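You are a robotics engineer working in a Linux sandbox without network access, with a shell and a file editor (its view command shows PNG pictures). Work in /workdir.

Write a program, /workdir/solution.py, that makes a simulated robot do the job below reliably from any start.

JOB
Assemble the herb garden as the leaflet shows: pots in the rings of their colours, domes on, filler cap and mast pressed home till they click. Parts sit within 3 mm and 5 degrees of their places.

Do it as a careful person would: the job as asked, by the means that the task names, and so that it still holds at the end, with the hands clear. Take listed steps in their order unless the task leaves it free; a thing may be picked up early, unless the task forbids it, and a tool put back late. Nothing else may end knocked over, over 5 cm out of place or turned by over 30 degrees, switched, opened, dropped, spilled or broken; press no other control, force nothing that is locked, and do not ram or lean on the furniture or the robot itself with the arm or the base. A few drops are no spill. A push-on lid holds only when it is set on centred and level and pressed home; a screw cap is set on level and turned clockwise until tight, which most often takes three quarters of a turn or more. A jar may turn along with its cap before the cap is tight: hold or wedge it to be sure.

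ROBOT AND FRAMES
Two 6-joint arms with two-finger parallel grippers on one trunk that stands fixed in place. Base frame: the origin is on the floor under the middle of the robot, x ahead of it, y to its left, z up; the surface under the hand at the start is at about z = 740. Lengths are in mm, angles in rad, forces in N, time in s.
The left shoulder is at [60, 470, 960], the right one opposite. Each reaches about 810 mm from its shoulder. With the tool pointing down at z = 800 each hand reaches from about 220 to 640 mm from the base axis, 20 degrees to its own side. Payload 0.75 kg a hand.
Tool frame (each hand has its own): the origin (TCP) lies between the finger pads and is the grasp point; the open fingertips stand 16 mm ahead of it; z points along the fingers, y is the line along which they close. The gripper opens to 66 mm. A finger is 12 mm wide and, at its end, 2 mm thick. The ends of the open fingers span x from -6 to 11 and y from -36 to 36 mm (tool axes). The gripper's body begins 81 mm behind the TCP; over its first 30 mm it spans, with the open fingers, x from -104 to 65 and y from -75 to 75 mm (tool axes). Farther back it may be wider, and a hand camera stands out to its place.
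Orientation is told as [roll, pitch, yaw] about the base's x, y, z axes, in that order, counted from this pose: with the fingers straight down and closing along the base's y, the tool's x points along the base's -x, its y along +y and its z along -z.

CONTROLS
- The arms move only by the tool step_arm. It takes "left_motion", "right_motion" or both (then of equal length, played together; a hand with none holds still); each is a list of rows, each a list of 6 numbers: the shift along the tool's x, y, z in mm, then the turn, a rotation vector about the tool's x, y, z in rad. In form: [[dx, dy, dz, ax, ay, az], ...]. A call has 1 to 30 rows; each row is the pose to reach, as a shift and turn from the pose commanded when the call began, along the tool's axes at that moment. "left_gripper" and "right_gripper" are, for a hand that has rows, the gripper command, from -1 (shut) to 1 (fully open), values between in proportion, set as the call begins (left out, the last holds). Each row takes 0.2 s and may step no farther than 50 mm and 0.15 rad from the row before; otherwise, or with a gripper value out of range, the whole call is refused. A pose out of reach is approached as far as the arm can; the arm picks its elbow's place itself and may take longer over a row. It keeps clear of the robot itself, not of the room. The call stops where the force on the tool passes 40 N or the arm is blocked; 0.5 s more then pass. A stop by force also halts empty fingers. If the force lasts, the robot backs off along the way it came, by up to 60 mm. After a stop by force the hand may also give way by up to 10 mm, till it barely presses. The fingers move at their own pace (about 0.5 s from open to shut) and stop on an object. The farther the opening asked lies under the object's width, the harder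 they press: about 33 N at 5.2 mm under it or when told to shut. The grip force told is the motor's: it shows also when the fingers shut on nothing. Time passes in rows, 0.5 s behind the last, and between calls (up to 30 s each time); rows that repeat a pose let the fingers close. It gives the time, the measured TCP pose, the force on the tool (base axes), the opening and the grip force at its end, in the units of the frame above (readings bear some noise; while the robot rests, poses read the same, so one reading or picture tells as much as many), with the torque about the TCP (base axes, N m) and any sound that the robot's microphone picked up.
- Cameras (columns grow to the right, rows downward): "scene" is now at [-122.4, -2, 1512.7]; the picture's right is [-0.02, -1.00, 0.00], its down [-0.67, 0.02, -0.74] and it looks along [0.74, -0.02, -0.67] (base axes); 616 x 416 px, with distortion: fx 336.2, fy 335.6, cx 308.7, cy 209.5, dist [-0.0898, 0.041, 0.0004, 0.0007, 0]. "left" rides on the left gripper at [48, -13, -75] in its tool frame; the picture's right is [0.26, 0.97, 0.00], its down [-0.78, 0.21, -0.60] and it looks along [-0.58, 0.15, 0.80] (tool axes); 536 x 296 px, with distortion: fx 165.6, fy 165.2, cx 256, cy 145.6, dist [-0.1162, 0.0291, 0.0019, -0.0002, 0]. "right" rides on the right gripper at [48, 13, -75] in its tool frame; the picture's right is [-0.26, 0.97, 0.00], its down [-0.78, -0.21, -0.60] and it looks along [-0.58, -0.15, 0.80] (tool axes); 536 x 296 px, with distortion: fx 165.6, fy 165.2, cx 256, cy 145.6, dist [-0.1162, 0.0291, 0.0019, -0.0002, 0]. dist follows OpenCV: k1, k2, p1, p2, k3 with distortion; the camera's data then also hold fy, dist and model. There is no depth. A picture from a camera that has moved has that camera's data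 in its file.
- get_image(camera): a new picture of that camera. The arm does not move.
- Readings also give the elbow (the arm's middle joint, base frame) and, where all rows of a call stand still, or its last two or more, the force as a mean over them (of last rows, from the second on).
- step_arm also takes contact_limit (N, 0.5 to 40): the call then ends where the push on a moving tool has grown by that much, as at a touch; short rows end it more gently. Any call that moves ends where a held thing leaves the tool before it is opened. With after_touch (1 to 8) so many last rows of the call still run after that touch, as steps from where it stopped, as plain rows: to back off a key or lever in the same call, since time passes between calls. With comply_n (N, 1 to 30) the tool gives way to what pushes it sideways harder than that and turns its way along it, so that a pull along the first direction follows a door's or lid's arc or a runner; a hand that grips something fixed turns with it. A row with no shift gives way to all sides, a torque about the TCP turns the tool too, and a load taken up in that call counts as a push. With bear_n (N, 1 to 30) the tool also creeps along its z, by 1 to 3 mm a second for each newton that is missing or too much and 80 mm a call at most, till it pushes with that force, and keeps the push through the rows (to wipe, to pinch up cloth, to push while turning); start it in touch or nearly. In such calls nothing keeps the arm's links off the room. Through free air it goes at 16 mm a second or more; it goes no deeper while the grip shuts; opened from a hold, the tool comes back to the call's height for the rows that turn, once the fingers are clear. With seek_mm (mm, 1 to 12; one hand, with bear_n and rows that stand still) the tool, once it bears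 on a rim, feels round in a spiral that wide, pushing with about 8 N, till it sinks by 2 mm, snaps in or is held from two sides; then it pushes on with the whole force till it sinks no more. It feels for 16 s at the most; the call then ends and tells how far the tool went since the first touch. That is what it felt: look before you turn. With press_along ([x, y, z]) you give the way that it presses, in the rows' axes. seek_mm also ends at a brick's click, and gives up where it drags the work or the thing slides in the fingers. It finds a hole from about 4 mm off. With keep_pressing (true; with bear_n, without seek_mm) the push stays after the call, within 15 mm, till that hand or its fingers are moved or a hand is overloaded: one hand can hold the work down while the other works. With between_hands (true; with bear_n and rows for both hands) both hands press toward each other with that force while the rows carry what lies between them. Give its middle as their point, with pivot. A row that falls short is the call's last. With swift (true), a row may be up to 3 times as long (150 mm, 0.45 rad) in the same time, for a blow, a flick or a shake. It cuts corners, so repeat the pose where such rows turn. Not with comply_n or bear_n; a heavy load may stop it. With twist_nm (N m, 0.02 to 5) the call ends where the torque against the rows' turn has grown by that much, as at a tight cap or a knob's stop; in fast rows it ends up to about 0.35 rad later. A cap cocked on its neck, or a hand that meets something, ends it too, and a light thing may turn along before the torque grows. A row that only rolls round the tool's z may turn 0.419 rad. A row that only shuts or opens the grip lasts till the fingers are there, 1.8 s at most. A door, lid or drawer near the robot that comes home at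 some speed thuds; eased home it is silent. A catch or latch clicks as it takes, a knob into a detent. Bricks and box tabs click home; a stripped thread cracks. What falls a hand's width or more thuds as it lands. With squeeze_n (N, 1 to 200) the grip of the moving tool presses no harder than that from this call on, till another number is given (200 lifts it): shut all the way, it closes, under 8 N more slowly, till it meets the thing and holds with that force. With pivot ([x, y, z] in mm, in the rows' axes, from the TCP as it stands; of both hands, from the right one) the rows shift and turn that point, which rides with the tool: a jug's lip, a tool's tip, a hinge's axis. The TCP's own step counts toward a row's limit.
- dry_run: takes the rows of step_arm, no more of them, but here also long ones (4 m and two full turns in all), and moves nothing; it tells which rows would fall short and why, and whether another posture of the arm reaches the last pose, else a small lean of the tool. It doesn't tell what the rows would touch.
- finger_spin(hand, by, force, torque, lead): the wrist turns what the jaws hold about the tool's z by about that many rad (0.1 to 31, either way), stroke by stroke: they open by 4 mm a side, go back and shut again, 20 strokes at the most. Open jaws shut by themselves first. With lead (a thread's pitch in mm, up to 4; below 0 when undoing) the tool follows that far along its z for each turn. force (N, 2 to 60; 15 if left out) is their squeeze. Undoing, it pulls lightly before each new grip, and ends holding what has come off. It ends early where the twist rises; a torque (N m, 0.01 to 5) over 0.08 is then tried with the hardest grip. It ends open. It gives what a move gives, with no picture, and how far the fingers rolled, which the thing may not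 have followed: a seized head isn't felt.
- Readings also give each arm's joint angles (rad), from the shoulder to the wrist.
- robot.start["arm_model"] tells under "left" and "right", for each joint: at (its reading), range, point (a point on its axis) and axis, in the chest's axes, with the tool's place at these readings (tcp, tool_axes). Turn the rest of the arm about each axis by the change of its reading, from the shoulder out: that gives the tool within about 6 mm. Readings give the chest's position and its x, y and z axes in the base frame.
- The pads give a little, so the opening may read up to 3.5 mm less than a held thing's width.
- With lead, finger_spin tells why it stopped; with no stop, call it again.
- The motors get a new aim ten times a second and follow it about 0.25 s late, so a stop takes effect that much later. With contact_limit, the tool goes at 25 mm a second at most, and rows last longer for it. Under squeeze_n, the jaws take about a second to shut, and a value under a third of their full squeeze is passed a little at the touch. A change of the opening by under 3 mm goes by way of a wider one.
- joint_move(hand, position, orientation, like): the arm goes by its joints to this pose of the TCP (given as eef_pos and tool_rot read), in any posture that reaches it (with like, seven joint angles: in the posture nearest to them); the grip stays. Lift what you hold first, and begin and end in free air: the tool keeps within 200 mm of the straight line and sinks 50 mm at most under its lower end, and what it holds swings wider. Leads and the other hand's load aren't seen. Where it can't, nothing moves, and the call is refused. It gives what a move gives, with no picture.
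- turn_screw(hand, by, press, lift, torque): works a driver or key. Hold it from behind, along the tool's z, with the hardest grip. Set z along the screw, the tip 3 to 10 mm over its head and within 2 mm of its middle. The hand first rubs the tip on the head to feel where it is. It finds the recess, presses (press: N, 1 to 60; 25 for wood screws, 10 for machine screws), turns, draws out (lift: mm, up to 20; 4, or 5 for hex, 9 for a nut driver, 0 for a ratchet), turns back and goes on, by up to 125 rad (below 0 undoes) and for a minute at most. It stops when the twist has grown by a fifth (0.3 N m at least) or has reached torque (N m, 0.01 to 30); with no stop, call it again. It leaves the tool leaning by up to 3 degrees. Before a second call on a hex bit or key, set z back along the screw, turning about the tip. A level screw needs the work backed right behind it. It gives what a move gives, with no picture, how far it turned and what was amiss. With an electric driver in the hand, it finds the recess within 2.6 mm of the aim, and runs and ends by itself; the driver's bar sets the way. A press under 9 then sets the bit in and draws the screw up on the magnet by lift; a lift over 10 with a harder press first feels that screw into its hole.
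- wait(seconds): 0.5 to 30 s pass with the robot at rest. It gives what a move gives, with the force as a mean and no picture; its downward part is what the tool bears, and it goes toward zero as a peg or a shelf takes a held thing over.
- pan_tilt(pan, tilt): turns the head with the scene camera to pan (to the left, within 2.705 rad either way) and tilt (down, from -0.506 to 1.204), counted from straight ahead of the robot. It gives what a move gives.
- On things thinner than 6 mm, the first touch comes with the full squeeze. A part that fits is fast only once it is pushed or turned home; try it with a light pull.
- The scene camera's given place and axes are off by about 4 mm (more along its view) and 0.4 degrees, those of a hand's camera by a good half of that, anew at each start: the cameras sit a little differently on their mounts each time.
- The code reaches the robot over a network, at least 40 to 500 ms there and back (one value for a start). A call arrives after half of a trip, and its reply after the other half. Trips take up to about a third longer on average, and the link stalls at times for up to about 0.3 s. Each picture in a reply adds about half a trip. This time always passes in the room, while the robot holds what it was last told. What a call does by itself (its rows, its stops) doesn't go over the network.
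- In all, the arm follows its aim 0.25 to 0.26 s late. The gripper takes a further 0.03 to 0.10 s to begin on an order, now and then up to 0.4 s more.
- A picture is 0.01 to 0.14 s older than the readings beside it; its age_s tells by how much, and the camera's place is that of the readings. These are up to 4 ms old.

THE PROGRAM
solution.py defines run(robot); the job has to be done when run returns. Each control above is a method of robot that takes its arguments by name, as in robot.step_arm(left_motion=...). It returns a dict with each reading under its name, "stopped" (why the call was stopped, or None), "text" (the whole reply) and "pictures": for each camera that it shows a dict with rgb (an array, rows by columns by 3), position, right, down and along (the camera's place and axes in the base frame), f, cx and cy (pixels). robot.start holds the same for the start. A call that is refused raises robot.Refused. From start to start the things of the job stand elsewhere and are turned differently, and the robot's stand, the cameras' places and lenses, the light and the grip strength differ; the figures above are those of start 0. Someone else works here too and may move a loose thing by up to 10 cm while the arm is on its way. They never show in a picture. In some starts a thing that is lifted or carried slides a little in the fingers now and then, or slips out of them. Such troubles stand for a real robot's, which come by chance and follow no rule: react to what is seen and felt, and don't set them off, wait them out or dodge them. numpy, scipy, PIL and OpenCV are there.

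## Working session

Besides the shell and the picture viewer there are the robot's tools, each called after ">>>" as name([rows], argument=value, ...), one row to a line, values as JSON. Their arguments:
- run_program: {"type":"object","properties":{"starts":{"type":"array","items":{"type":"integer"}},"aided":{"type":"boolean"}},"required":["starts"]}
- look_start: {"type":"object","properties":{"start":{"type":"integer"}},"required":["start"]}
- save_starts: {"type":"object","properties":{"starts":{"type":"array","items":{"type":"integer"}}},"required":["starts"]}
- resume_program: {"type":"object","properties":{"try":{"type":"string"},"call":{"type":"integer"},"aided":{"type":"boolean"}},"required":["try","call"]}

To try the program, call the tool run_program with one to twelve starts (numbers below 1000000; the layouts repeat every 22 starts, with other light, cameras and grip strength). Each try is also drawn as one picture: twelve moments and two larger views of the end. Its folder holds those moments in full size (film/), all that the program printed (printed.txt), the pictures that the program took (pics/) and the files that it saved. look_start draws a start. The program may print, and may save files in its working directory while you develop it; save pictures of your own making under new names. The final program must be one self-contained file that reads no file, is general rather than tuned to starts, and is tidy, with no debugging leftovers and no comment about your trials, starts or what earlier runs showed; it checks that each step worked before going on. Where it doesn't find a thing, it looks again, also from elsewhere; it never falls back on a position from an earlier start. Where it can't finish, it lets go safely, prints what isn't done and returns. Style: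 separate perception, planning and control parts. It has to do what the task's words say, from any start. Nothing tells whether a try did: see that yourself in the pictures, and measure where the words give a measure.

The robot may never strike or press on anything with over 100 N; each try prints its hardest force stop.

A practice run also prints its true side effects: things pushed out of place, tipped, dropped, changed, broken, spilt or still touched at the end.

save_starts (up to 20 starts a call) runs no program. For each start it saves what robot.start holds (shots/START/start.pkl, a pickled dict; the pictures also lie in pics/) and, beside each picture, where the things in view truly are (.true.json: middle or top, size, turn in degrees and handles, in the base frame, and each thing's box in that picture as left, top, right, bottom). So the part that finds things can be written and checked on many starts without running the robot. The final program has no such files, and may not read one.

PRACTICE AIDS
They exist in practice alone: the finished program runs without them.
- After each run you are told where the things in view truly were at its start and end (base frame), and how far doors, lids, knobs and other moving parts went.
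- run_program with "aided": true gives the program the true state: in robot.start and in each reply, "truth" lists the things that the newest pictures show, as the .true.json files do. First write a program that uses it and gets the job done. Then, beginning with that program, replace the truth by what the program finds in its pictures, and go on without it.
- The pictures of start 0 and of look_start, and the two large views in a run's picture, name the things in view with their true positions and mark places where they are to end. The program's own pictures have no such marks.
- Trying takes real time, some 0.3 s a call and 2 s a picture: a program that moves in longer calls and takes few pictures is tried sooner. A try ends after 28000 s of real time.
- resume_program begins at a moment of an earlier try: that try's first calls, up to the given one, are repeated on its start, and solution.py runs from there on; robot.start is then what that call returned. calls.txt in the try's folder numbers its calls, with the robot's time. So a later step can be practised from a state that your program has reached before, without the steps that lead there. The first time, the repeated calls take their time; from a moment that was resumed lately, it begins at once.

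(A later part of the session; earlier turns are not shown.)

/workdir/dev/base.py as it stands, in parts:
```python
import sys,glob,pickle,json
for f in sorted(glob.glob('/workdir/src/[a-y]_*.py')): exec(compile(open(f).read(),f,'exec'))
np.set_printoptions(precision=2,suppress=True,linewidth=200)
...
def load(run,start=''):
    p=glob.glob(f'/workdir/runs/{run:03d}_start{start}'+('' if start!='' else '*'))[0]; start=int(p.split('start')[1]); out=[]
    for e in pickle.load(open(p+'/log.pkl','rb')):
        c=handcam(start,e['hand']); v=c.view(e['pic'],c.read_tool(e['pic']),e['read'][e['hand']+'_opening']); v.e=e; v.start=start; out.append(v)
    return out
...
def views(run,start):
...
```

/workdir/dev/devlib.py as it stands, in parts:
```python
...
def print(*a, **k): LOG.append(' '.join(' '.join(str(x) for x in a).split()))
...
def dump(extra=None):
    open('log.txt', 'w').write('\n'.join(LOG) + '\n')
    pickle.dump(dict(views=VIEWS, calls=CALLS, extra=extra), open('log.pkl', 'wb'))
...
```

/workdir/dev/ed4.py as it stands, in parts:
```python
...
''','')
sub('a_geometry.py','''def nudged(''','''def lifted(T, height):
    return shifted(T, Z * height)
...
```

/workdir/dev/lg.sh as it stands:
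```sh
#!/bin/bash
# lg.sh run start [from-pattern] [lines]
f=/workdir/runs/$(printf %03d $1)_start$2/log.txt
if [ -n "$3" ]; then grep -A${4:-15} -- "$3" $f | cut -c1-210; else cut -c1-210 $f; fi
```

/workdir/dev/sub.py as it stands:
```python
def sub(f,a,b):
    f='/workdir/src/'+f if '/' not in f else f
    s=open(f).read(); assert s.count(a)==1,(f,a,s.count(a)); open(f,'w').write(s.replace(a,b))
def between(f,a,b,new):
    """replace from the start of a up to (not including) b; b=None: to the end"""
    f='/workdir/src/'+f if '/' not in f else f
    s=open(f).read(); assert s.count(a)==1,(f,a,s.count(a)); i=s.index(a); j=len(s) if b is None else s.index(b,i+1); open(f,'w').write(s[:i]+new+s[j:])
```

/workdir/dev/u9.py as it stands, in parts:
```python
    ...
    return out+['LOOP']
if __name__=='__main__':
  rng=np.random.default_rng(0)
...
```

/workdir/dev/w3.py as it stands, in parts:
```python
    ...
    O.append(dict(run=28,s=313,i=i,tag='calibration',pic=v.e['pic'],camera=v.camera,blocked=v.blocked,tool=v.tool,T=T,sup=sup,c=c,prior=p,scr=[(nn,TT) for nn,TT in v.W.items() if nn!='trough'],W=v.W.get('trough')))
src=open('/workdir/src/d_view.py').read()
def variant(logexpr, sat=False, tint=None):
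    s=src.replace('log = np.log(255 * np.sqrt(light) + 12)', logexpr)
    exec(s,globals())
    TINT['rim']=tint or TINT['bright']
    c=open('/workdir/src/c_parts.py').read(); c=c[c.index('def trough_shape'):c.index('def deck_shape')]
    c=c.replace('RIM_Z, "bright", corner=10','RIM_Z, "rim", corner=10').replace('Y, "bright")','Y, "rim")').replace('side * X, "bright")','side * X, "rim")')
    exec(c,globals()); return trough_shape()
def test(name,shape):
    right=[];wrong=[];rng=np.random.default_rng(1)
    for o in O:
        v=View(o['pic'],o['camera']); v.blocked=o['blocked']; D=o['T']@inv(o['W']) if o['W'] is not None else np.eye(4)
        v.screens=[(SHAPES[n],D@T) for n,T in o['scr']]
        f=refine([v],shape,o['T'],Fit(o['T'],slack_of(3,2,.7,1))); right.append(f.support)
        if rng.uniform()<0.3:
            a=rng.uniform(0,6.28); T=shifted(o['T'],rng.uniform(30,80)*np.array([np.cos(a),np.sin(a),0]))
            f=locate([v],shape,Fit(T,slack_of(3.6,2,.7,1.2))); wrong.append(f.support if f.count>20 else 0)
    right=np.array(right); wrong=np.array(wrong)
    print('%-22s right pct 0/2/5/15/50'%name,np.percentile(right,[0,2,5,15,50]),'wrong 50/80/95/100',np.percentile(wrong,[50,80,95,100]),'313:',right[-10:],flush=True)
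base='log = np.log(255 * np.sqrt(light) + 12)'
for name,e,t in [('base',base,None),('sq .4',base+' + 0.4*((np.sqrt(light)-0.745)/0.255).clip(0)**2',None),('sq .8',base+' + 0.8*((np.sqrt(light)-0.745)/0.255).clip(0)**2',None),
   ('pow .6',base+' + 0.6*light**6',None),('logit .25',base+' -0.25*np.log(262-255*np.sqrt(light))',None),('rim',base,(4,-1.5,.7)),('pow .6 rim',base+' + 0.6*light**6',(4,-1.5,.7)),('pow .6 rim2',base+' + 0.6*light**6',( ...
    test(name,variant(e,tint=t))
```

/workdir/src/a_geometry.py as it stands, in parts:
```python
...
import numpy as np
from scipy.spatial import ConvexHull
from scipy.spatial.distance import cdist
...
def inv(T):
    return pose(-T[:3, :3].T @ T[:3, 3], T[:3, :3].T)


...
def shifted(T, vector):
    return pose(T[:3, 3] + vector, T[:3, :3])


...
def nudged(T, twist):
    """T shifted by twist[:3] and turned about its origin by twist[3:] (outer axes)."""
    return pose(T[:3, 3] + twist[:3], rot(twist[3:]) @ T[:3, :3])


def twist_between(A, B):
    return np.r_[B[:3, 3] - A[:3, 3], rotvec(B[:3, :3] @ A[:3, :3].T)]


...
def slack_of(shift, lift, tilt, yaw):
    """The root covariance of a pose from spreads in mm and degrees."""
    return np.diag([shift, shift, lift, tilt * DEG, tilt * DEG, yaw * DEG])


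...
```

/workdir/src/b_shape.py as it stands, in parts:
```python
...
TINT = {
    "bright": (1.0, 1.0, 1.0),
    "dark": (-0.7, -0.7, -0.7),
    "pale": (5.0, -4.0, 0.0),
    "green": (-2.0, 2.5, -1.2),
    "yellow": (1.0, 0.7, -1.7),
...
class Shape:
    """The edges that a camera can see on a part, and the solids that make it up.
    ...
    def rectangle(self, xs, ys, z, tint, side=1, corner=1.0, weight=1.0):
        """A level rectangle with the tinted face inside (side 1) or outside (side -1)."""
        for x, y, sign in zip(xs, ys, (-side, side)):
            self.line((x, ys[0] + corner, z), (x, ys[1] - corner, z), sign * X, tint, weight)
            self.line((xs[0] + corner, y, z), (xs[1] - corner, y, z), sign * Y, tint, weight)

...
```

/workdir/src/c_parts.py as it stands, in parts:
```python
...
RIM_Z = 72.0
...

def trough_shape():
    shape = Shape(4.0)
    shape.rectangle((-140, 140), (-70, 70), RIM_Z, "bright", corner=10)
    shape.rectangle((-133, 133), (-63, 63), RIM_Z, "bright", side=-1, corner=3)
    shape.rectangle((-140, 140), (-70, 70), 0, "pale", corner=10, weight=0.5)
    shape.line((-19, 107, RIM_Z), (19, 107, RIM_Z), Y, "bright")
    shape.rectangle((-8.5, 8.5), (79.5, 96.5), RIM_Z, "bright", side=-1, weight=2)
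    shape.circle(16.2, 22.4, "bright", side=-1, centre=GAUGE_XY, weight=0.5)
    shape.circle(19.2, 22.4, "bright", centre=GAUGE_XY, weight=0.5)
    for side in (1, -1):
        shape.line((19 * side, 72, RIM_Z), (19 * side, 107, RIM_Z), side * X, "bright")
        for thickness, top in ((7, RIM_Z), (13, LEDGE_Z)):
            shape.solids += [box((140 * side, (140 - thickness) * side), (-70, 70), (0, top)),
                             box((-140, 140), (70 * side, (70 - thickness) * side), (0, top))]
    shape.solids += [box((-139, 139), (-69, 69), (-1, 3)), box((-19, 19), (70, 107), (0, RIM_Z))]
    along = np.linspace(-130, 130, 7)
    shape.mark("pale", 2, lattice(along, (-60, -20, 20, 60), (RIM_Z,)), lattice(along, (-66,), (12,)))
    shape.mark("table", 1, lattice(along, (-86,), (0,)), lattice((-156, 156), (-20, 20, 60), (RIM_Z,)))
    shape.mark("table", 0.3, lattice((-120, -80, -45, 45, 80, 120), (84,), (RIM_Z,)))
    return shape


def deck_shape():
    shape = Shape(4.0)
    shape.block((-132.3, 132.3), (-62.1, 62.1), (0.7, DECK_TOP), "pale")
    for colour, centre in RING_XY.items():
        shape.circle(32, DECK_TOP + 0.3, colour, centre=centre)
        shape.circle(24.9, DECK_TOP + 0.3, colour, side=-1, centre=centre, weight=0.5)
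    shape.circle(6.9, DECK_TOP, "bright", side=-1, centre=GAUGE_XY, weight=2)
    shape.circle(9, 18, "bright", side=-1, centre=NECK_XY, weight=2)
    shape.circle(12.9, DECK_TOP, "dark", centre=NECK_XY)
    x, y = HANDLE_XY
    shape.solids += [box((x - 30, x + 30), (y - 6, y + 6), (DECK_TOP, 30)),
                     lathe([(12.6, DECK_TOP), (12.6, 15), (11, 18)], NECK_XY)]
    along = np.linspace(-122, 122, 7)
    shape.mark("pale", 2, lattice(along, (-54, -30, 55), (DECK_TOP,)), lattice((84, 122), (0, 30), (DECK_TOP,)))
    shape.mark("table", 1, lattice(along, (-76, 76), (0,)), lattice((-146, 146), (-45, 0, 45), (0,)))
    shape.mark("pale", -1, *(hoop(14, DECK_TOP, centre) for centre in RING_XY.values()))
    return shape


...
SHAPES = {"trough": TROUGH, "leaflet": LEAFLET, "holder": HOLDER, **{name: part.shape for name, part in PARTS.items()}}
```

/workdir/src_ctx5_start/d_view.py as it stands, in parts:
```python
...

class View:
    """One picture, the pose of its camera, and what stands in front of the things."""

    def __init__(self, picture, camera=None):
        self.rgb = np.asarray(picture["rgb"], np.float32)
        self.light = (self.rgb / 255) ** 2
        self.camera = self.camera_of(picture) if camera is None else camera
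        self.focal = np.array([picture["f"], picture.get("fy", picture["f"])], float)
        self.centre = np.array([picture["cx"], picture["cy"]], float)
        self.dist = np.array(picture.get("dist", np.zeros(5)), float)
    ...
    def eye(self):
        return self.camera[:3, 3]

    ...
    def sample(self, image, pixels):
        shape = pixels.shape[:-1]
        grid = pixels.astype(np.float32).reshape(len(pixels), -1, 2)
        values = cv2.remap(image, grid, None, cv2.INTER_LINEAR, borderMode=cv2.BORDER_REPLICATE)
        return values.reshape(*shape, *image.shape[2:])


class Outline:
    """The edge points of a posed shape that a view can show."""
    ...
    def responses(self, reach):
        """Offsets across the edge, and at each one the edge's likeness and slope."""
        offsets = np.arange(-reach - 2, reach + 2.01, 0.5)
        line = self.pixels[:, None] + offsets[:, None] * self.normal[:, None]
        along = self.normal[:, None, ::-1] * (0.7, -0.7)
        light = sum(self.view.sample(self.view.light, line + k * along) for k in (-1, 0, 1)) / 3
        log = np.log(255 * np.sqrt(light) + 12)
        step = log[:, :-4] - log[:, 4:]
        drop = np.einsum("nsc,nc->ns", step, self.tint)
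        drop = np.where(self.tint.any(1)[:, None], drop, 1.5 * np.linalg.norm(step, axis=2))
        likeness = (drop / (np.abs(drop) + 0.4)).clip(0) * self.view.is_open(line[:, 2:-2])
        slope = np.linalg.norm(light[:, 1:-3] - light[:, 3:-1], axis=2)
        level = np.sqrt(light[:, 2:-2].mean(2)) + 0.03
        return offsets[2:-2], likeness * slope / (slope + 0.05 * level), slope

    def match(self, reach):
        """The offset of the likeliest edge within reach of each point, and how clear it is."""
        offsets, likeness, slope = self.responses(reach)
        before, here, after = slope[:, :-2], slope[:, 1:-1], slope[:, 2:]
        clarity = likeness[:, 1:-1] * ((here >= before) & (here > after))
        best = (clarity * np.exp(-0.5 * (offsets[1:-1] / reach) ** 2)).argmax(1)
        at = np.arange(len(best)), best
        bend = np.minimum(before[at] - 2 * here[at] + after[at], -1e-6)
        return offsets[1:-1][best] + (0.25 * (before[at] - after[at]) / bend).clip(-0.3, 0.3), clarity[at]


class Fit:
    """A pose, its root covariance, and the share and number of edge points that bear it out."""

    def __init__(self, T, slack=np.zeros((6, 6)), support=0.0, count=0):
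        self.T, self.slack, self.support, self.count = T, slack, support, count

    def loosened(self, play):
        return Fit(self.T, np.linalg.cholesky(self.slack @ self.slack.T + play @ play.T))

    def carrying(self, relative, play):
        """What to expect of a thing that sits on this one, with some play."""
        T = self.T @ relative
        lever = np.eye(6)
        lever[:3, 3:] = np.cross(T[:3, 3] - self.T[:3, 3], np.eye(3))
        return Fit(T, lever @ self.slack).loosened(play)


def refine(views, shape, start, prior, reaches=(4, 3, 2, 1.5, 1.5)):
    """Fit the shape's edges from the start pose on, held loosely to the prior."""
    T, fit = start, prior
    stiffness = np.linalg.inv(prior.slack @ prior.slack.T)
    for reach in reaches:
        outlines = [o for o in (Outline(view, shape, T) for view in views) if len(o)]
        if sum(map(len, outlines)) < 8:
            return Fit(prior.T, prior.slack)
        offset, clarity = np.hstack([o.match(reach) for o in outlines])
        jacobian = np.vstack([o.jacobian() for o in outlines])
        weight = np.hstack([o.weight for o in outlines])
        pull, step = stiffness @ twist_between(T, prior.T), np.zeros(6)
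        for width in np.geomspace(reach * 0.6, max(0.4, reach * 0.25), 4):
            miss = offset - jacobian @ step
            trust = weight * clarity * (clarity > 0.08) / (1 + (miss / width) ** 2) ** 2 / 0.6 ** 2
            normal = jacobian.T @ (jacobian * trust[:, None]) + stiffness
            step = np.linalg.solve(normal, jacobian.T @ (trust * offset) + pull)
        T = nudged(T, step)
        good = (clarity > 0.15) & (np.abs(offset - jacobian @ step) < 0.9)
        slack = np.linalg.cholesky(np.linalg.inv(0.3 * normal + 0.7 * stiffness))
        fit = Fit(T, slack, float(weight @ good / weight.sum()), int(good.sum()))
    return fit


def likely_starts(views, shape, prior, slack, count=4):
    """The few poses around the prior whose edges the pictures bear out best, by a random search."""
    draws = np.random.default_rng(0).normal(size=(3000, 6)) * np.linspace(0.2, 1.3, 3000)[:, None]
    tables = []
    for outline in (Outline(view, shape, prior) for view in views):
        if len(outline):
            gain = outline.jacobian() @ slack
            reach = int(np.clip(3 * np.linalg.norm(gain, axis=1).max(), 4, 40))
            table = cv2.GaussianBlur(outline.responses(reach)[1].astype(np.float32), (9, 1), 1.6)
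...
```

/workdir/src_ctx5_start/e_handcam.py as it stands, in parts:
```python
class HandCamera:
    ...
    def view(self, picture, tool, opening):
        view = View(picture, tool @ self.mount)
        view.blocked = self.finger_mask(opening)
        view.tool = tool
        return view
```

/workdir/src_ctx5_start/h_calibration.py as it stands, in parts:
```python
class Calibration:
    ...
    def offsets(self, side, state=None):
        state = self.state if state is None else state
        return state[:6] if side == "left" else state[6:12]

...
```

View /workdir/m.png

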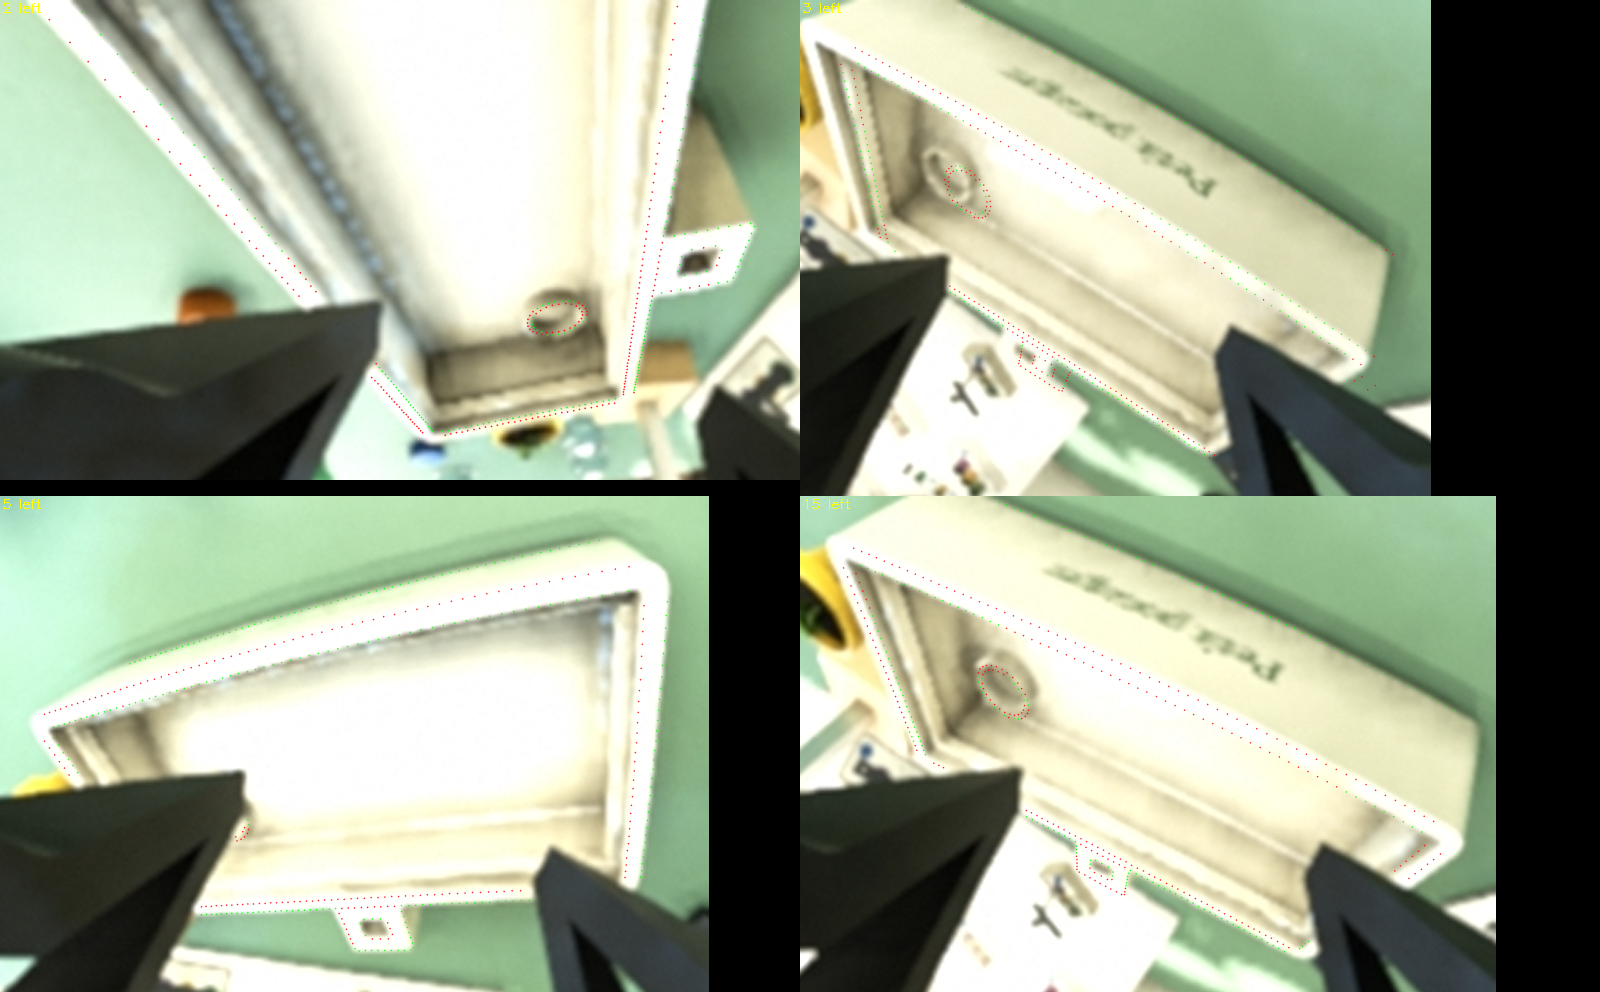

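```bash
cd /workdir/dev; cat > w4.py <<'E'
from base import *
O=pickle.load(open('/tmp/tr.pkl','rb'))
V=views(28,313)
X_=[]
for i in (1,2,4,5,13,14,15,16,17):
    v=V[i]; n,T,sup,c,p=v.e['fits'][-1]
    X_.append(dict(run=28,s=313,i=i,tag='calibration',pic=v.e['pic'],camera=v.camera,blocked=v.blocked,tool=v.tool,T=T,sup=sup,c=c,prior=p,scr=[(nn,TT) for nn,TT in v.W.items() if nn!='trough'],W=v.W.get('trough')))
pickle.dump(X_,open('/tmp/tr313.pkl','wb'))
rim=Shape(4.0); rim.rectangle((-140, 140), (-70, 70), RIM_Z, "bright", corner=10); rim.rectangle((-133, 133), (-63, 63), RIM_Z, "bright", side=-1, corner=3)
import collections
R=collections.defaultdict(list)
for o in O+X_:
    if o['tag'] not in ('calibration','float','drawing'): continue
    v=View(o['pic'],o['camera']); v.blocked=o['blocked']; L=Outline(v,rim,o['T'])
    if len(L)<50: continue
    d,c=L.match(2.5)
    at=L.pixels+d[:,None]*L.normal
    hi=v.sample(v.rgb,(at-1.5*L.normal)[None])[0]; lo=v.sample(v.rgb,(at+1.5*L.normal)[None])[0]
    ok=c>0.25
    R[o['s'],'L' if o['camera'][1,3]>o['T'][1,3] else 'R'].append(np.c_[d,hi.mean(1),hi.min(1),lo.mean(1)][ok])
bins=[0,180,200,215,225,235,242,248,252,256]
for k,v in sorted(R.items()):
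    v=np.vstack(v); print(k,' '.join('%5.2f'%v[m,0].mean() if (m:=(v[:,1]>=a)&(v[:,1]<b)).sum()>25 else '     ' for a,b in zip(bins,bins[1:])))
v=np.vstack([np.vstack(v) for v in R.values()]); print('all       ',' '.join('%5.2f'%v[(v[:,1]>=a)&(v[:,1]<b),0].mean() for a,b in zip(bins,bins[1:]))); print(bins)
for l0,l1 in ((0,130),(130,170),(170,200),(200,225),(225,255)):
    w=v[(v[:,3]>=l0)&(v[:,3]<l1)]; print('lo',l0,l1,' '.join('%5.2f'%w[m,0].mean() if (m:=(w[:,1]>=a)&(w[:,1]<b)).sum()>25 else '     ' for a,b in zip(bins,bins[1:])))
E
time python w4.py
```

```text
(301, 'L')  0.46  0.53  0.25  0.23  0.10                        
(301, 'R')  0.16  0.01                                          
(302, 'L')  0.22                                                
(303, 'R')  0.21 -0.02 -0.04 -0.15 -0.10                        
(305, 'R')        1.14  0.44  0.20                              
(306, 'L')        0.67  0.63  0.58  0.22  0.13                  
(306, 'R')                                                  0.79
(307, 'R')        0.12              0.31  0.20  0.12            
(308, 'R')        0.65  0.41  0.17                              
(309, 'L')        0.54  0.32  0.17  0.09                        
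(309, 'R')                          0.21  0.08 -0.00            
(310, 'L')        0.61        0.14  0.19                   -0.26
(311, 'R')        0.03        0.10  0.08  0.10  0.02            
(312, 'L')  0.28  0.14  0.36  0.18  0.38                        
(313, 'L')                    0.66  0.89  0.84  0.95  1.10  0.41
(313, 'R')        0.29  0.30  0.14  0.16  0.04  0.01  0.04      
(314, 'L')  0.29  0.17                                          
(314, 'R')        0.23  0.11  0.11  0.17  0.25        0.14      
(315, 'R')                    0.22                              
(316, 'R')        0.29  0.14  0.03 -0.02                        
(317, 'L')  0.66                                                
(317, 'R')        0.14  0.10                                    
(318, 'L')  0.73  0.31                                          
(318, 'R')              0.27  0.17  0.04  0.08                  
(319, 'L')                                0.65        0.36  0.29
(319, 'R')              0.83  0.76  0.25  0.37  0.41  0.39  0.40
(320, 'R')        0.27  0.07  0.13  0.07  0.02 -0.01 -0.08      
(321, 'R')              0.32  0.26  0.11  0.25  0.33            
(322, 'L')                          0.18                    0.21
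(323, 'R')              0.35  0.17  0.23  0.28  0.24            
(324, 'L')                                      0.15  0.27  0.21
(324, 'R')        0.10  0.04                                    
all         0.33  0.26  0.25  0.19  0.15  0.19  0.36  0.80  0.40
[0, 180, 200, 215, 225, 235, 242, 248, 252, 256]
lo 0 130  0.33  0.18  0.16  0.11  0.13  0.11  0.09  0.14  0.07
lo 130 170  0.32  0.34  0.28  0.15  0.11  0.12  0.15  0.25  0.08
lo 170 200        0.63  0.41  0.35  0.20  0.34  0.72  0.78  0.25
lo 200 225                          0.28  0.23  0.58  1.50  1.11
lo 225 255                                            1.45  1.15
real	0m6.625s
user	0m8.647s
sys	0m2.251s
```

```bash
cd /workdir/dev; cp -r ../src /workdir/src_ctx6_a; cat > ed3.py <<'E'
from sub import *
between('d_view.py','class Fit:','    """A pose, its root','''    def glare(self, offsets):
        """For edges at those offsets: 1 where the inner side is blown out, -1 where the outer side is, else 0."""
        sides = self.pixels[:, None] + (offsets[:, None] + (-1.5, 1.5))[..., None] * self.normal[:, None]
        inner, outer = self.view.sample(self.view.rgb, sides).mean(2).T
        return np.sign(inner - outer) * ((np.maximum(inner, outer) - 220) / 20).clip(0, 1)


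class Fit:
''')
sub('d_view.py','''clarity[at]


    def glare''','''clarity[at]

    def glare''')
between('d_view.py','def refine(','def likely_starts','''def refine(views, shape, start, prior, reaches=(4, 3, 2, 1.5, 1.5)):
    """Fit the shape's edges from the start pose on, held loosely to the prior.

    Blown-out faces look larger than they are; by how many pixels is the seventh unknown.
    """
    T, fit = start, prior
    stiffness = block_diag(np.linalg.inv(prior.slack @ prior.slack.T), 1 / GLARE ** 2)
    for reach in reaches:
        outlines = [o for o in (Outline(view, shape, T) for view in views) if len(o)]
        if sum(map(len, outlines)) < 8:
            return Fit(prior.T, prior.slack)
        matches = [o.match(reach) for o in outlines]
        offset, clarity = np.hstack(matches)
        jacobian = np.vstack([np.c_[o.jacobian(), o.glare(m[0])] for o, m in zip(outlines, matches)])
        weight = np.hstack([o.weight for o in outlines])
        pull, step = stiffness @ np.r_[twist_between(T, prior.T), GLARE], np.r_[np.zeros(6), GLARE]
        for width in np.geomspace(reach * 0.6, max(0.4, reach * 0.25), 4):
            miss = offset - jacobian @ step
            trust = weight * clarity * (clarity > 0.08) / (1 + (miss / width) ** 2) ** 2 / 0.6 ** 2
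            normal = jacobian.T @ (jacobian * trust[:, None]) + stiffness
            step = np.linalg.solve(normal, jacobian.T @ (trust * offset) + pull)
        T = nudged(T, step[:6])
        good = (clarity > 0.15) & (np.abs(offset - jacobian @ step) < 0.9)
        slack = np.linalg.cholesky(np.linalg.inv(0.3 * normal + 0.7 * stiffness)[:6, :6])
        fit = Fit(T, slack, float(weight @ good / weight.sum()), int(good.sum()))
    return fit


''')
sub('d_view.py','''class View:
''','''GLARE = 0.35


class View:
''')
sub('a_geometry.py','from scipy.spatial import ConvexHull','from scipy.linalg import block_diag\nfrom scipy.spatial import ConvexHull')
E
python ed3.py
cat > w5.py <<'E'
from base import *
O=pickle.load(open('/tmp/tr.pkl','rb'))[::2]+pickle.load(open('/tmp/tr313.pkl','rb'))
def variant(src,*subs,tint=None):
    s=open(src+'/d_view.py').read()
    for a,b in subs: assert a in s,a; s=s.replace(a,b)
    exec(s,globals())
    TINT['rim']=tint or TINT['bright']
    c=open('/workdir/src/c_parts.py').read(); c=c[c.index('def trough_shape'):c.index('def deck_shape')]
    c=c.replace('RIM_Z, "bright", corner=10','RIM_Z, "rim", corner=10').replace('Y, "bright")','Y, "rim")').replace('side * X, "bright")','side * X, "rim")')
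    exec(c,globals()); return trough_shape()
def test(name,shape):
    right=[];wrong=[];rng=np.random.default_rng(1)
    for o in O:
        v=View(o['pic'],o['camera']); v.blocked=o['blocked']; D=o['T']@inv(o['W']) if o['W'] is not None else np.eye(4)
        v.screens=[(SHAPES[n],D@T) for n,T in o['scr']]
        f=refine([v],shape,o['T'],Fit(o['T'],slack_of(3,2,.7,1))); right.append(f.support)
        if rng.uniform()<0.3:
            a=rng.uniform(0,6.28); T=shifted(o['T'],rng.uniform(30,80)*np.array([np.cos(a),np.sin(a),0]))
            f=refine([v],shape,T,Fit(T,slack_of(3.6,2,.7,1.2))); wrong.append(f.support if f.count>20 else 0)
    right=np.array(right); wrong=np.array(wrong)
    print('%-14s right pct 0/2/5/15/50'%name,np.percentile(right,[0,2,5,15,50]),'wrong 50/80/95',np.percentile(wrong,[50,80,95]),'313:',right[-9:],flush=True)
base='log = np.log(255 * np.sqrt(light) + 12)'; N='/workdir/src'
if __name__=='__main__':
  test('old',variant('/workdir/src_ctx6_a'))
  test('glare',variant(N))
  test('glare+pow',variant(N,(base,base+' + 0.6*light**6')))
  test('glare+pow+rim',variant(N,(base,base+' + 0.6*light**6'),tint=(3,-1,1)))
E
time OMP_NUM_THREADS=1 python w5.py
```

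```text
old            right pct 0/2/5/15/50 [0.34 0.39 0.47 0.55 0.86] wrong 50/80/95 [0.1  0.2  0.36] 313: [0.6  0.5  0.68 0.53 0.64 0.63 0.38 0.6  0.71]
glare          right pct 0/2/5/15/50 [0.35 0.43 0.47 0.57 0.87] wrong 50/80/95 [0.1  0.23 0.4 ] 313: [0.69 0.75 0.87 0.64 0.91 0.84 0.56 0.87 0.9 ]
glare+pow      right pct 0/2/5/15/50 [0.38 0.46 0.53 0.61 0.88] wrong 50/80/95 [0.13 0.24 0.42] 313: [0.82 0.82 0.88 0.82 0.89 0.85 0.72 0.89 0.86]
glare+pow+rim  right pct 0/2/5/15/50 [0.42 0.48 0.54 0.61 0.88] wrong 50/80/95 [0.13 0.24 0.42] 313: [0.82 0.82 0.88 0.82 0.89 0.85 0.72 0.89 0.86]
real	1m39.838s
user	1m38.827s
sys	0m0.977s
```

```bash
cd /workdir/dev; cat > ed4.py <<'E'
from sub import *
sub('d_view.py','log = np.log(255 * np.sqrt(light) + 12)','log = np.log(255 * np.sqrt(light) + 12) + 0.6 * light ** 6  # the camera flattens the highlights')
sub('b_shape.py','''    "pale": (5.0''','''    "rim": (3.0, -1.0, 1.0),
    "pale": (5.0''')
sub('c_parts.py','RIM_Z, "bright", corner=10','RIM_Z, "rim", corner=10')
sub('c_parts.py','Y, "bright")','Y, "rim")')
sub('c_parts.py','side * X, "bright")','side * X, "rim")')
E
python ed4.py; cat u7.py; echo; cat u8.py; ls ../shots | tr '\n' ' '
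```

```text
from base import *
import time
RESTS={'float':(0,99,90),'cap':(0,90,180),'pot':(0,80),'dome':(0,90,180),'mast':(0,90),'lamp':(0,-90,170)}
INV={v:k for k,v in NAMES.items()}
def test(v,name,t,others,label,ims,lab):
    kind=name.split()[-1]; shape=SHAPES[name]; v.screens=[]; o=Overview(v); c=np.array(t['centre'])
    # local search only: mask out the far field
    res=[]
    old=o.scores
    def sc(shape,rest):
        s=old(shape,rest); d=np.hypot(*np.meshgrid(o.XS-c[0],o.YS-c[1],indexing='ij')); return np.where(d<45,s,0)
    o.scores=sc
    for s_,T in others: o.cover(s_,T)
    t0=time.time()
    for tilt in RESTS[kind]:
        yaws=(0,) if tilt in (0,180) and kind not in('mast','lamp') else range(0,360,6 if kind in('mast','lamp') else 15)
        o.info=(0,0,0); m,T=o.find(shape,tilt,yaws,0.3); res.append((tilt,o.info,T))
    best=max(res,key=lambda r:r[1][0]+r[1][1]); b2=max(res,key=lambda r:r[1][1])
    print(label,name,'true',t['tilt'],'|',' '.join('%d:%.2f/%.2f/%d'%(r[0],*r[1]) for r in res),'->',best[0],b2[0],'%.1fs'%(time.time()-t0))
    if b2[2] is not None: ims.append(draw(v,[(shape,b2[2])],scale=6,pad=6)); lab.append(f'{label} {b2[0]}')
if __name__=='__main__':
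  ims=[];lab=[]
  for s in (1,5,10,11):
    V=views(25,s); E=[(i,v) for i,v in enumerate(V) if v.tag=='end']
    T={(t['name'],tuple(t['centre'])):t for i,v in E[:1] for t in v.e['truth'] if t['tilt']>5 and t['centre'][2]>700}
    for t in T.values():
        c=np.array(t['centre']); name=NAMES[t['name']]; name='green dome' if name=='dome' else name
        if len(sys.argv)>1 and name.split()[-1] not in sys.argv[1:]: continue
        for i,v in [E[0]]+E[4:7]:
            if v.is_open(v.project(c)[None])[0] and (v.hand=='scene' or norm(v.eye-c)<420 and abs(v.project(c)[0]-256)<170): test(v,name,t,[],f'{s}/{i}{v.hand[0]}',ims,lab)
  montage(ims,10,cell=(190,170),labels=lab)

from base import *
import time
# all first scenes: plain search must be right; with handled=all no false fallen
part=int(sys.argv[1]); seen=set(); k=0
for p in sorted(glob.glob('/workdir/runs/0[12][0-9]_start*/log.pkl'))[::-1]:
    run,start=int(p.split('/')[-2][:3]),int(p.split('/')[-2].split('start')[1])
    if start in seen or run<14: continue
    try: V=views(run,start)
    except Exception as e: continue
    v=V[0]
    if v.hand!='scene' or not v.W or 'trough' not in v.W or v.W['trough'][0,3]<480: continue
    seen.add(start); k+=1
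    if k%2!=part: continue
    W=v.W; W['holder']=W.get('mast')
    for handled in (set(),set(PARTS)):
        L=Layout(); L.handled=handled; t0=time.time(); miss=search(L,v,[],list(SHAPES)); line=''
        d=(L.where['trough']-W['trough'])[:3,3]
        for n,T in L.where.items():
            if n=='leaflet' or (n not in W and 'dome' not in n): continue
            R=min((W[m] for m in W if 'dome' in m),key=lambda R:norm(T-R)) if 'dome' in n else W[n]
            e=deg(twist_between(R,T)); y=wrap(e[5],90) if n in('trough','deck','lamp','mast','holder') else 0
            if tilt_of(T)>.1: line+=' %s TILT %.0f'%(n,tilt_of(T)/DEG)
            elif norm((e[:3]-d)[:2])>6.5 or abs(y)>3: line+=' %s %.0f/%.0f'%(n,norm((e[:3]-d)[:2]),y)
        print(run,start,len(handled),'missing',miss,line,'%.0fs'%(time.time()-t0),flush=True)
0 1 10 11 12 13 14 15 16 17 18 19 2 20 21 3 4 5 6 7 8 9 
```

```bash
cd /workdir; dev/lg.sh 28 316 "== lamp:" 120 | cut -c1-190 | head -90
```

```text
== lamp: call 335, t=727
v152 close_in lamp [-0.09 -0.05 -0.04 -0.38 0.33 -0.09] lean 35 lamp 0.79/166 | lamp 0.79/136 | lamp 0.69/106
v153 holds lamp opening 41.4 tilt 0.9 slip [ 0.08 -0.33 -0.12] 0.2 lamp 0.73/103 | lamp 0.71/99
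v154 holds lamp opening 41.4 tilt 0.4 slip [-0.02 -0.07 -0.11] 0.1 lamp 0.78/108 | lamp 0.80/118
v155 off [ 3.24 1.64 45.71] rot [-0.3 0.9 -0.51] F [0.2, 0.9, -2.0] trough 0.92/22 | mast 0.89/45 | lamp 0.88/140 TRUE [ 3.34 2.4 45. ] tilt 0
v156 off [ 3.39 1.39 44.35] rot [ 0.13 0.23 -0.19] F [-0.8, 1.6, -0.3] trough 0.80/135 | mast 0.92/168 | lamp 0.66/119 | lamp 0.66/119 TRUE [ 4.52 1.63 43. ] tilt 0
v157 holds lamp opening 41.4 tilt 0.8 slip [ 0.03 0. -0.13] 0.1 lamp 0.82/110
v158 off [ 2.42 -0.78 31.12] rot [ 0.45 0.49 -0.41] F [4.4, -2.0, 1.5] trough 0.81/138 | mast 0.86/155 | lamp 0.71/132 | lamp 0.72/133 TRUE [ 2.98 -0.74 30. ] tilt 1
v159 off [-0.04 0.24 28.26] rot [ 0.46 0.41 -0.17] F [2.3, -2.9, 0.1] trough 0.83/140 | mast 0.92/163 | lamp 0.72/137 | lamp 0.72/138 TRUE [ 0.61 0.8 27. ] tilt 1
v160 off [-1. 0.35 27.12] rot [0.19 0.83 0.25] F [1.2, -2.0, 0.0] trough 0.54/31 | mast 0.73/134 | lamp 0.87/130 TRUE [ 0.61 0.8 27. ] tilt 1
v161 holds lamp opening 41.4 tilt 0.9 slip [ 0.23 -0.06 -0.1 ] 0.1 lamp 0.74/103 | lamp 0.71/97
v162 off [-1.28 0.57 20.22] rot [-0.31 0.33 0.03] F [4.8, -5.1, -0.4] trough 0.97/30 | mast 0.75/130 | lamp 0.87/140 TRUE [ 0.61 0.8 19. ] tilt 1
v163 holds lamp opening 41.4 tilt 1.0 slip [-0.11 0.02 -0.12] 0.1 lamp 0.81/113
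v164 off [-1.51 0.33 5.7 ] rot [-0.43 -0.22 -0.09] F [0.7, 0.0, 1.3] trough 0.94/88 | mast 0.75/104 | lamp 0.92/151 TRUE [-0.16 -0.39 5. ] tilt 1
v165 off [-1.06 0.25 42.2 ] rot [-0.59 -0.24 -0.01] F [1.0, -2.1, 0.9] trough 0.94/15 | mast 0.77/139 | lamp 0.91/132 TRUE [-1.35 0.38 41. ] tilt 1
v166 off [-0.5 0.28 41.35] rot [-0.28 -0.22 0.12] F [1.0, -0.1, 1.0] trough 0.94/15 | mast 0.77/137 | lamp 0.92/132 TRUE [-0.37 0.59 40. ] tilt 2
v167 off [-0.56 -0.08 33.62] rot [-0.19 -0.12 0.13] F [1.4, -1.0, 0.7] trough 0.79/21 | mast 0.71/131 | lamp 0.88/130 TRUE [-0.16 -0.39 32. ] tilt 2
v168 off [-1.4 -0.53 31.57] rot [ 0.38 -0.53 0.28] F [0.8, -0.5, 0.2] trough 0.79/136 | mast 0.86/153 | lamp 0.70/134 | lamp 0.71/137 TRUE [-0.16 -0.39 30. ] tilt 2
v169 off [-0.6 1. 35.66] rot [ 0.35 -0.35 -0.17] F [0.1, -1.5, -0.4] trough 0.80/136 | mast 0.94/167 | lamp 0.65/122 | lamp 0.67/127 TRUE [ 0.61 0.8 35. ] tilt 1
v170 off [-0.48 0.86 32.99] rot [ 0.23 -0.11 0.03] F [1.5, -2.1, 1.2] trough 0.81/138 | mast 0.92/163 | lamp 0.69/130 | lamp 0.69/131 TRUE [ 0.61 0.8 31. ] tilt 1
v171 off [-1.44 0.53 30.29] rot [0.32 0.34 0.31] F [1.2, -2.0, 0.5] trough 0.45/23 | mast 0.76/135 | lamp 0.89/129 TRUE [-0.37 0.59 30. ] tilt 1
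v172 off [-0.31 1.11 34.51] rot [0.07 0.09 0.02] F [2.5, -1.2, 0.6] trough 0.58/15 | mast 0.74/139 | lamp 0.88/126 TRUE [ 0.4 1.78 34. ] tilt 1
v173 off [-0.29 0.87 33.13] rot [ 0.29 -0.08 -0.08] F [-0.1, -0.2, 0.2] trough 0.81/139 | mast 0.84/161 | lamp 0.67/123 | lamp 0.70/129 TRUE [ 0.61 0.8 32. ] tilt 1
v174 holds lamp opening 41.6 tilt 1.6 slip [-1.11 0.23 0.11] 1.4 lamp 0.78/113 | lamp 0.82/117
v175 off [ 0.06 0.84 27.45] rot [-0.81 -1.69 -0.6 ] F [-0.3, 3.1, 10.1] trough 0.79/135 | mast 0.92/161 | lamp 0.72/130 | lamp 0.72/133 TRUE [ 0.61 0.8 27. ] tilt 3
v176 off [-1.28 -0.05 41.41] rot [ 0.21 -0.69 -0.33] F [0.3, -0.3, 0.8] trough 0.82/140 | mast 0.90/162 | lamp 0.64/113 | lamp 0.64/113 TRUE [-0.37 0.59 41. ] tilt 1
v177 off [-1.24 1.27 33.48] rot [-0.1 -0.38 0.14] F [1.5, -0.7, 0.6] trough 0.82/139 | mast 0.87/161 | lamp 0.66/121 | lamp 0.66/123 TRUE [ 0.4 1.78 33. ] tilt 1
v178 off [ 0.28 -0.21 33.44] rot [-0.25 0.11 0.15] F [1.0, 0.0, 0.1] trough 0.81/139 | mast 0.89/161 | lamp 0.67/122 | lamp 0.67/122 TRUE [ 1.8 0.03 33. ] tilt 0
v179 off [ 0.78 -0.65 31.25] rot [-0.59 0.58 0.74] F [-0.5, -0.3, -0.2] trough 0.51/27 | mast 0.75/136 | lamp 0.88/131 TRUE [ 1.8 0.03 31. ] tilt 0
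v180 holds lamp opening 41.5 tilt 1.3 slip [ 0.12 -0. -0.08] 1.4 lamp 0.63/95 | lamp 0.79/115 | lamp 0.80/116
v181 off [-0.54 1.35 28.48] rot [-2.86 -0.6 0.01] F [-0.5, 2.9, 9.9] trough 0.71/22 | mast 0.75/133 | lamp 0.88/136 TRUE [ 0.61 0.8 28. ] tilt 2
v182 off [ 1.74 -0.06 42.26] rot [-0.11 -0.18 0.21] F [1.2, -0.2, -0.2] trough 0.82/14 | mast 0.79/137 | lamp 0.91/127 TRUE [ 2.77 0.24 41. ] tilt 1
v183 off [ 1.88 -0.45 33.99] rot [ 0.16 0.18 -0.02] F [-0.3, -0.1, 0.1] trough 0.72/20 | mast 0.76/137 | lamp 0.89/131 TRUE [ 2.77 0.24 32. ] tilt 1
v184 off [ 1.35 0.44 32.01] rot [ 0.78 -0.1 -0.01] F [-1.3, 0.5, 0.1] trough 0.78/134 | mast 0.82/152 | lamp 0.70/126 | lamp 0.71/128 TRUE [ 1.8 0.03 31. ] tilt 2
v185 holds lamp opening 41.5 tilt 0.7 slip [-0.07 0.08 0.1 ] 0.1 lamp 0.81/106
v186 off [ 0.06 0.86 29.55] rot [-0.35 -1.11 -0.5 ] F [4.3, -3.0, 3.8] trough 0.81/138 | mast 0.88/151 | lamp 0.72/133 | lamp 0.72/133 TRUE [ 0.61 0.8 28. ] tilt 1
v187 off [-0.3 1.17 39.82] rot [ 0.29 -0.07 -0.27] F [0.4, -0.9, 0.9] trough 0.80/137 | mast 0.90/163 | lamp 0.68/122 | lamp 0.69/124 TRUE [ 0.4 1.78 39. ] tilt 0
v188 off [-0.82 1.53 30.7 ] rot [ 0.09 -0.14 0.17] F [5.6, -4.0, 0.1] trough 0.80/136 | mast 0.87/158 | lamp 0.71/129 | lamp 0.72/133 TRUE [ 0.4 1.78 30. ] tilt 0
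v189 off [-0.14 0.6 30.13] rot [-0.06 -0.44 0.3 ] F [3.7, -3.3, -0.6] trough 0.70/21 | mast 0.74/138 | lamp 0.89/129 TRUE [ 0.4 1.78 31. ] tilt 0
v190 holds lamp opening 41.5 tilt 9.3 slip [ 0.67 0.09 -2.62] 1.1 lamp 0.74/101 | lamp 0.73/101
v191 off [-0.95 -0.53 14.82] rot [ 0.98 -1.09 -0.4 ] F [1.4, -2.9, 1.6] trough 0.85/55 | mast 0.76/124 | lamp 0.79/124 | lamp 0.81/132 TRUE [-0.16 -0.39 17. ] tilt 1
v192 holds lamp opening 41.5 tilt 16.0 slip [ 1.96 -1.28 -3.33] 1.0 lamp 0.80/117
v193 off [-4.92 -0.61 7.78] rot [ 2.12 -5.82 -4.88] F [10.7, -13.0, 2.3] trough 0.67/57 | mast 0.77/119 | lamp 0.62/113 | lamp 0.41/81 TRUE [-1.14 -0.59 12. ] tilt 3
lamp, attempt 1: the left arm cannot reach there
SETBACK
v194 holds lamp opening 41.6 tilt 34.8 slip [ 10.33 -12.98 -11.77] 1.3 lamp 0.59/83 | lamp 0.61/88
== lamp1: call 431, t=910
v195 search ['trough', 'holder'] missing []
v196 holds lamp opening 41.1 tilt 34.6 slip [ 14.07 -12.59 -12.84] 5.0 lamp 0.56/77 | lamp 0.62/88
v197 off [ -3.03 -28.5 17.59] rot [-0.79 -4.36 4.05] F [2.4, -1.5, -1.1] trough 0.72/72 | mast 0.61/132 | lamp 0.64/123 | lamp 0.62/120 TRUE [ 14.19 -19.83 32. ] tilt 7
lamp, attempt 2: the lamp is not seen in the hand
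SETBACK trough 0.82/141 | mast 0.83/157 | lamp 0.21/30 | lamp 0.30/46
v199 holds lamp opening 41.1 tilt 34.7 slip [ 12.02 -14.47 -15.83] 1.2 lamp 0.64/106 | lamp 0.63/102
== lamp2: call 447, t=958
v200 search ['trough', 'holder'] missing []
v201 holds lamp opening 41.1 tilt 34.5 slip [ 14.06 -11.98 -13.71] 4.4 lamp 0.50/80 | lamp 0.61/92
v202 off [ 4.39 -26.85 20.69] rot [-1.02 -1.94 5.33] F [2.6, -3.2, -0.7] trough 0.62/5 | mast 0.55/58 | lamp 0.37/70 | lamp 0.49/86 | lamp 0.50/88 TRUE [ 18.67 -16.83 36. ] tilt 10
lamp, attempt 3: the lamp is not seen in the hand
SETBACK trough 0.79/140 | mast 0.84/154 | lamp 0.23/34 | lamp 0.31/50
v204 holds lamp opening 41.1 tilt 35.0 slip [ 14.05 -11.11 -13.23] 0.7 lamp 0.48/75 | lamp 0.51/78
v205 holds lamp opening 41.1 tilt 35.0 slip [ 13.69 -12.29 -12.58] 0.2 lamp 0.54/79 | lamp 0.53/80
put down [('lamp', '(566 313 740) tilt 0')] lean 45
== lamp3: call 469, t=1038
v206 search ['trough', 'holder', 'lamp'] missing []
v207 search ['lamp'] missing []
inspected lamp [545.79 267.38 755. ] (562 302 740) tilt 0 TRUE [([555.0, 265.0, 755.0], 0)]
v211 close_in lamp [-0.2 -0.21 -1.67 -0.05 0.21 -0.19] lean 45 lamp 0.89/161 | lamp 0.88/167 | lamp 0.90/143 | lamp 0.90/146
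v212 holds lamp opening 23.5 tilt 0.4 slip [0.26 0.14 0.19] 0.3 lamp 0.91/118
v213 holds lamp opening 23.5 tilt 0.4 slip [ 0.09 -0.16 -0.21] 0.2 lamp 0.83/106
v214 off [ 1.63 -0.85 47.11] rot [-0.35 0.06 -0.49] F [2.7, -6.2, -0.5] trough 0.89/94 | mast 0.82/115 | lamp 0.95/164 TRUE [ 2.98 -0.74 46. ] tilt 0
v215 off [ 2.33 -1.39 48.26] rot [-0.21 -0.27 -0.7 ] F [2.9, -4.3, -0.4] trough 0.85/156 | mast 0.88/164 | lamp 0.67/110 | lamp 0.68/111 TRUE [ 2. -0.95 47. ] tilt 0
v216 holds lamp opening 23.5 tilt 0.0 slip [-0.02 -0.01 0.08] 0.1 lamp 0.79/103 | lamp 0.81/96
v217 off [ 0.75 -0.2 42.18] rot [-0.08 -0.07 -0.19] F [0.4, -1.5, 0.6] trough 0.83/151 | mast 0.90/167 | lamp 0.69/119 | lamp 0.69/119 TRUE [ 0.82 -0.18 41. ] tilt 0
v218 off [-0.21 -0.44 32.71] rot [ 0.01 -0.05 -0.32] F [-1.2, 1.5, -0.5] trough 0.81/149 | mast 0.77/149 | lamp 0.70/126 | lamp 0.72/130 TRUE [ 0.82 -0.18 32. ] tilt 1
v219 off [-0.15 0.12 31.41] rot [-0.12 0.2 -0.12] F [-1.8, 0.7, -0.7] trough 0.93/93 | mast 0.80/97 | lamp 0.92/164 TRUE [-0.37 0.59 31. ] tilt 1
v220 holds lamp opening 23.5 tilt 1.4 slip [1.2 0.1 0.07] 2.3 lamp 0.79/96 | lamp 0.80/97
v221 off [ 0.38 0.75 28.2 ] rot [-0.52 -1.08 0.12] F [-3.8, 1.7, 11.4] trough 0.92/90 | mast 0.78/98 | lamp 0.91/156 TRUE [ 0.61 0.8 27. ] tilt 1
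v222 off [ 0.86 0.03 40.39] rot [-0.27 -0.11 0.08] F [0.0, -2.2, 0.4] trough 0.90/93 | mast 0.75/101 | lamp 0.90/160 TRUE [ 0.61 0.8 39. ] tilt 1
v223 off [-0.11 0.18 33.79] rot [-0.03 -0.08 0.05] F [0.2, -2.0, 0.3] trough 0.93/90 | mast 0.75/94 | lamp 0.92/165 TRUE [ 0.61 0.8 33. ] tilt 1
v224 off [-0.93 0.25 31.32] rot [ 0.54 -0.08 -0.1 ] F [0.1, 0.1, -0.1] trough 0.80/139 | mast 0.80/146 | lamp 0.73/130 | lamp 0.73/130 TRUE [-0.37 0.59 30. ] tilt 1
v225 holds lamp opening 23.5 tilt 2.7 slip [ 0.05 0.01 -0.07] 0.1 lamp 0.79/94 | lamp 0.79/94
v226 off [-0.34 0.52 19.91] rot [ 0.11 -0.57 -0.3 ] F [-0.5, -0.4, 1.8] trough 0.81/141 | mast 0.82/133 | lamp 0.72/142 | lamp 0.72/141 TRUE [ 0.61 0.8 19. ] tilt 1
v227 holds lamp opening 23.5 tilt 2.9 slip [-0.05 0.02 0.09] 0.1 lamp 0.79/85 | lamp 0.79/85
v228 off [-0.09 0.28 0.93] rot [0.02 0.26 0.14] F [-1.2, 1.1, 0.8] trough 0.81/118 | mast 0.85/111 | lamp 0.71/124 | lamp 0.71/124 TRUE [0.61 0.8 0. ] tilt 0
v229 seated [-0.64 -0.04 -0.31 1.42 -0.43 -0.08] trough 0.81/118 | mast 0.84/111 | lamp 0.76/167 | lamp 0.76/168
The herb garden is assembled.
{'float': 'TRUE [-0.19 0.34 0. ] tilt 0', 'deck': 'TRUE [-1.15 -0.15 0. ] tilt 0', 'cap': 'TRUE [-1.06 -0.12 0.2 ] tilt 0', 'green pot': 'TRUE [-1.11 0.04 -0.5 ] tilt 0', 'yellow pot': 'TRUE
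real 2210 s
```

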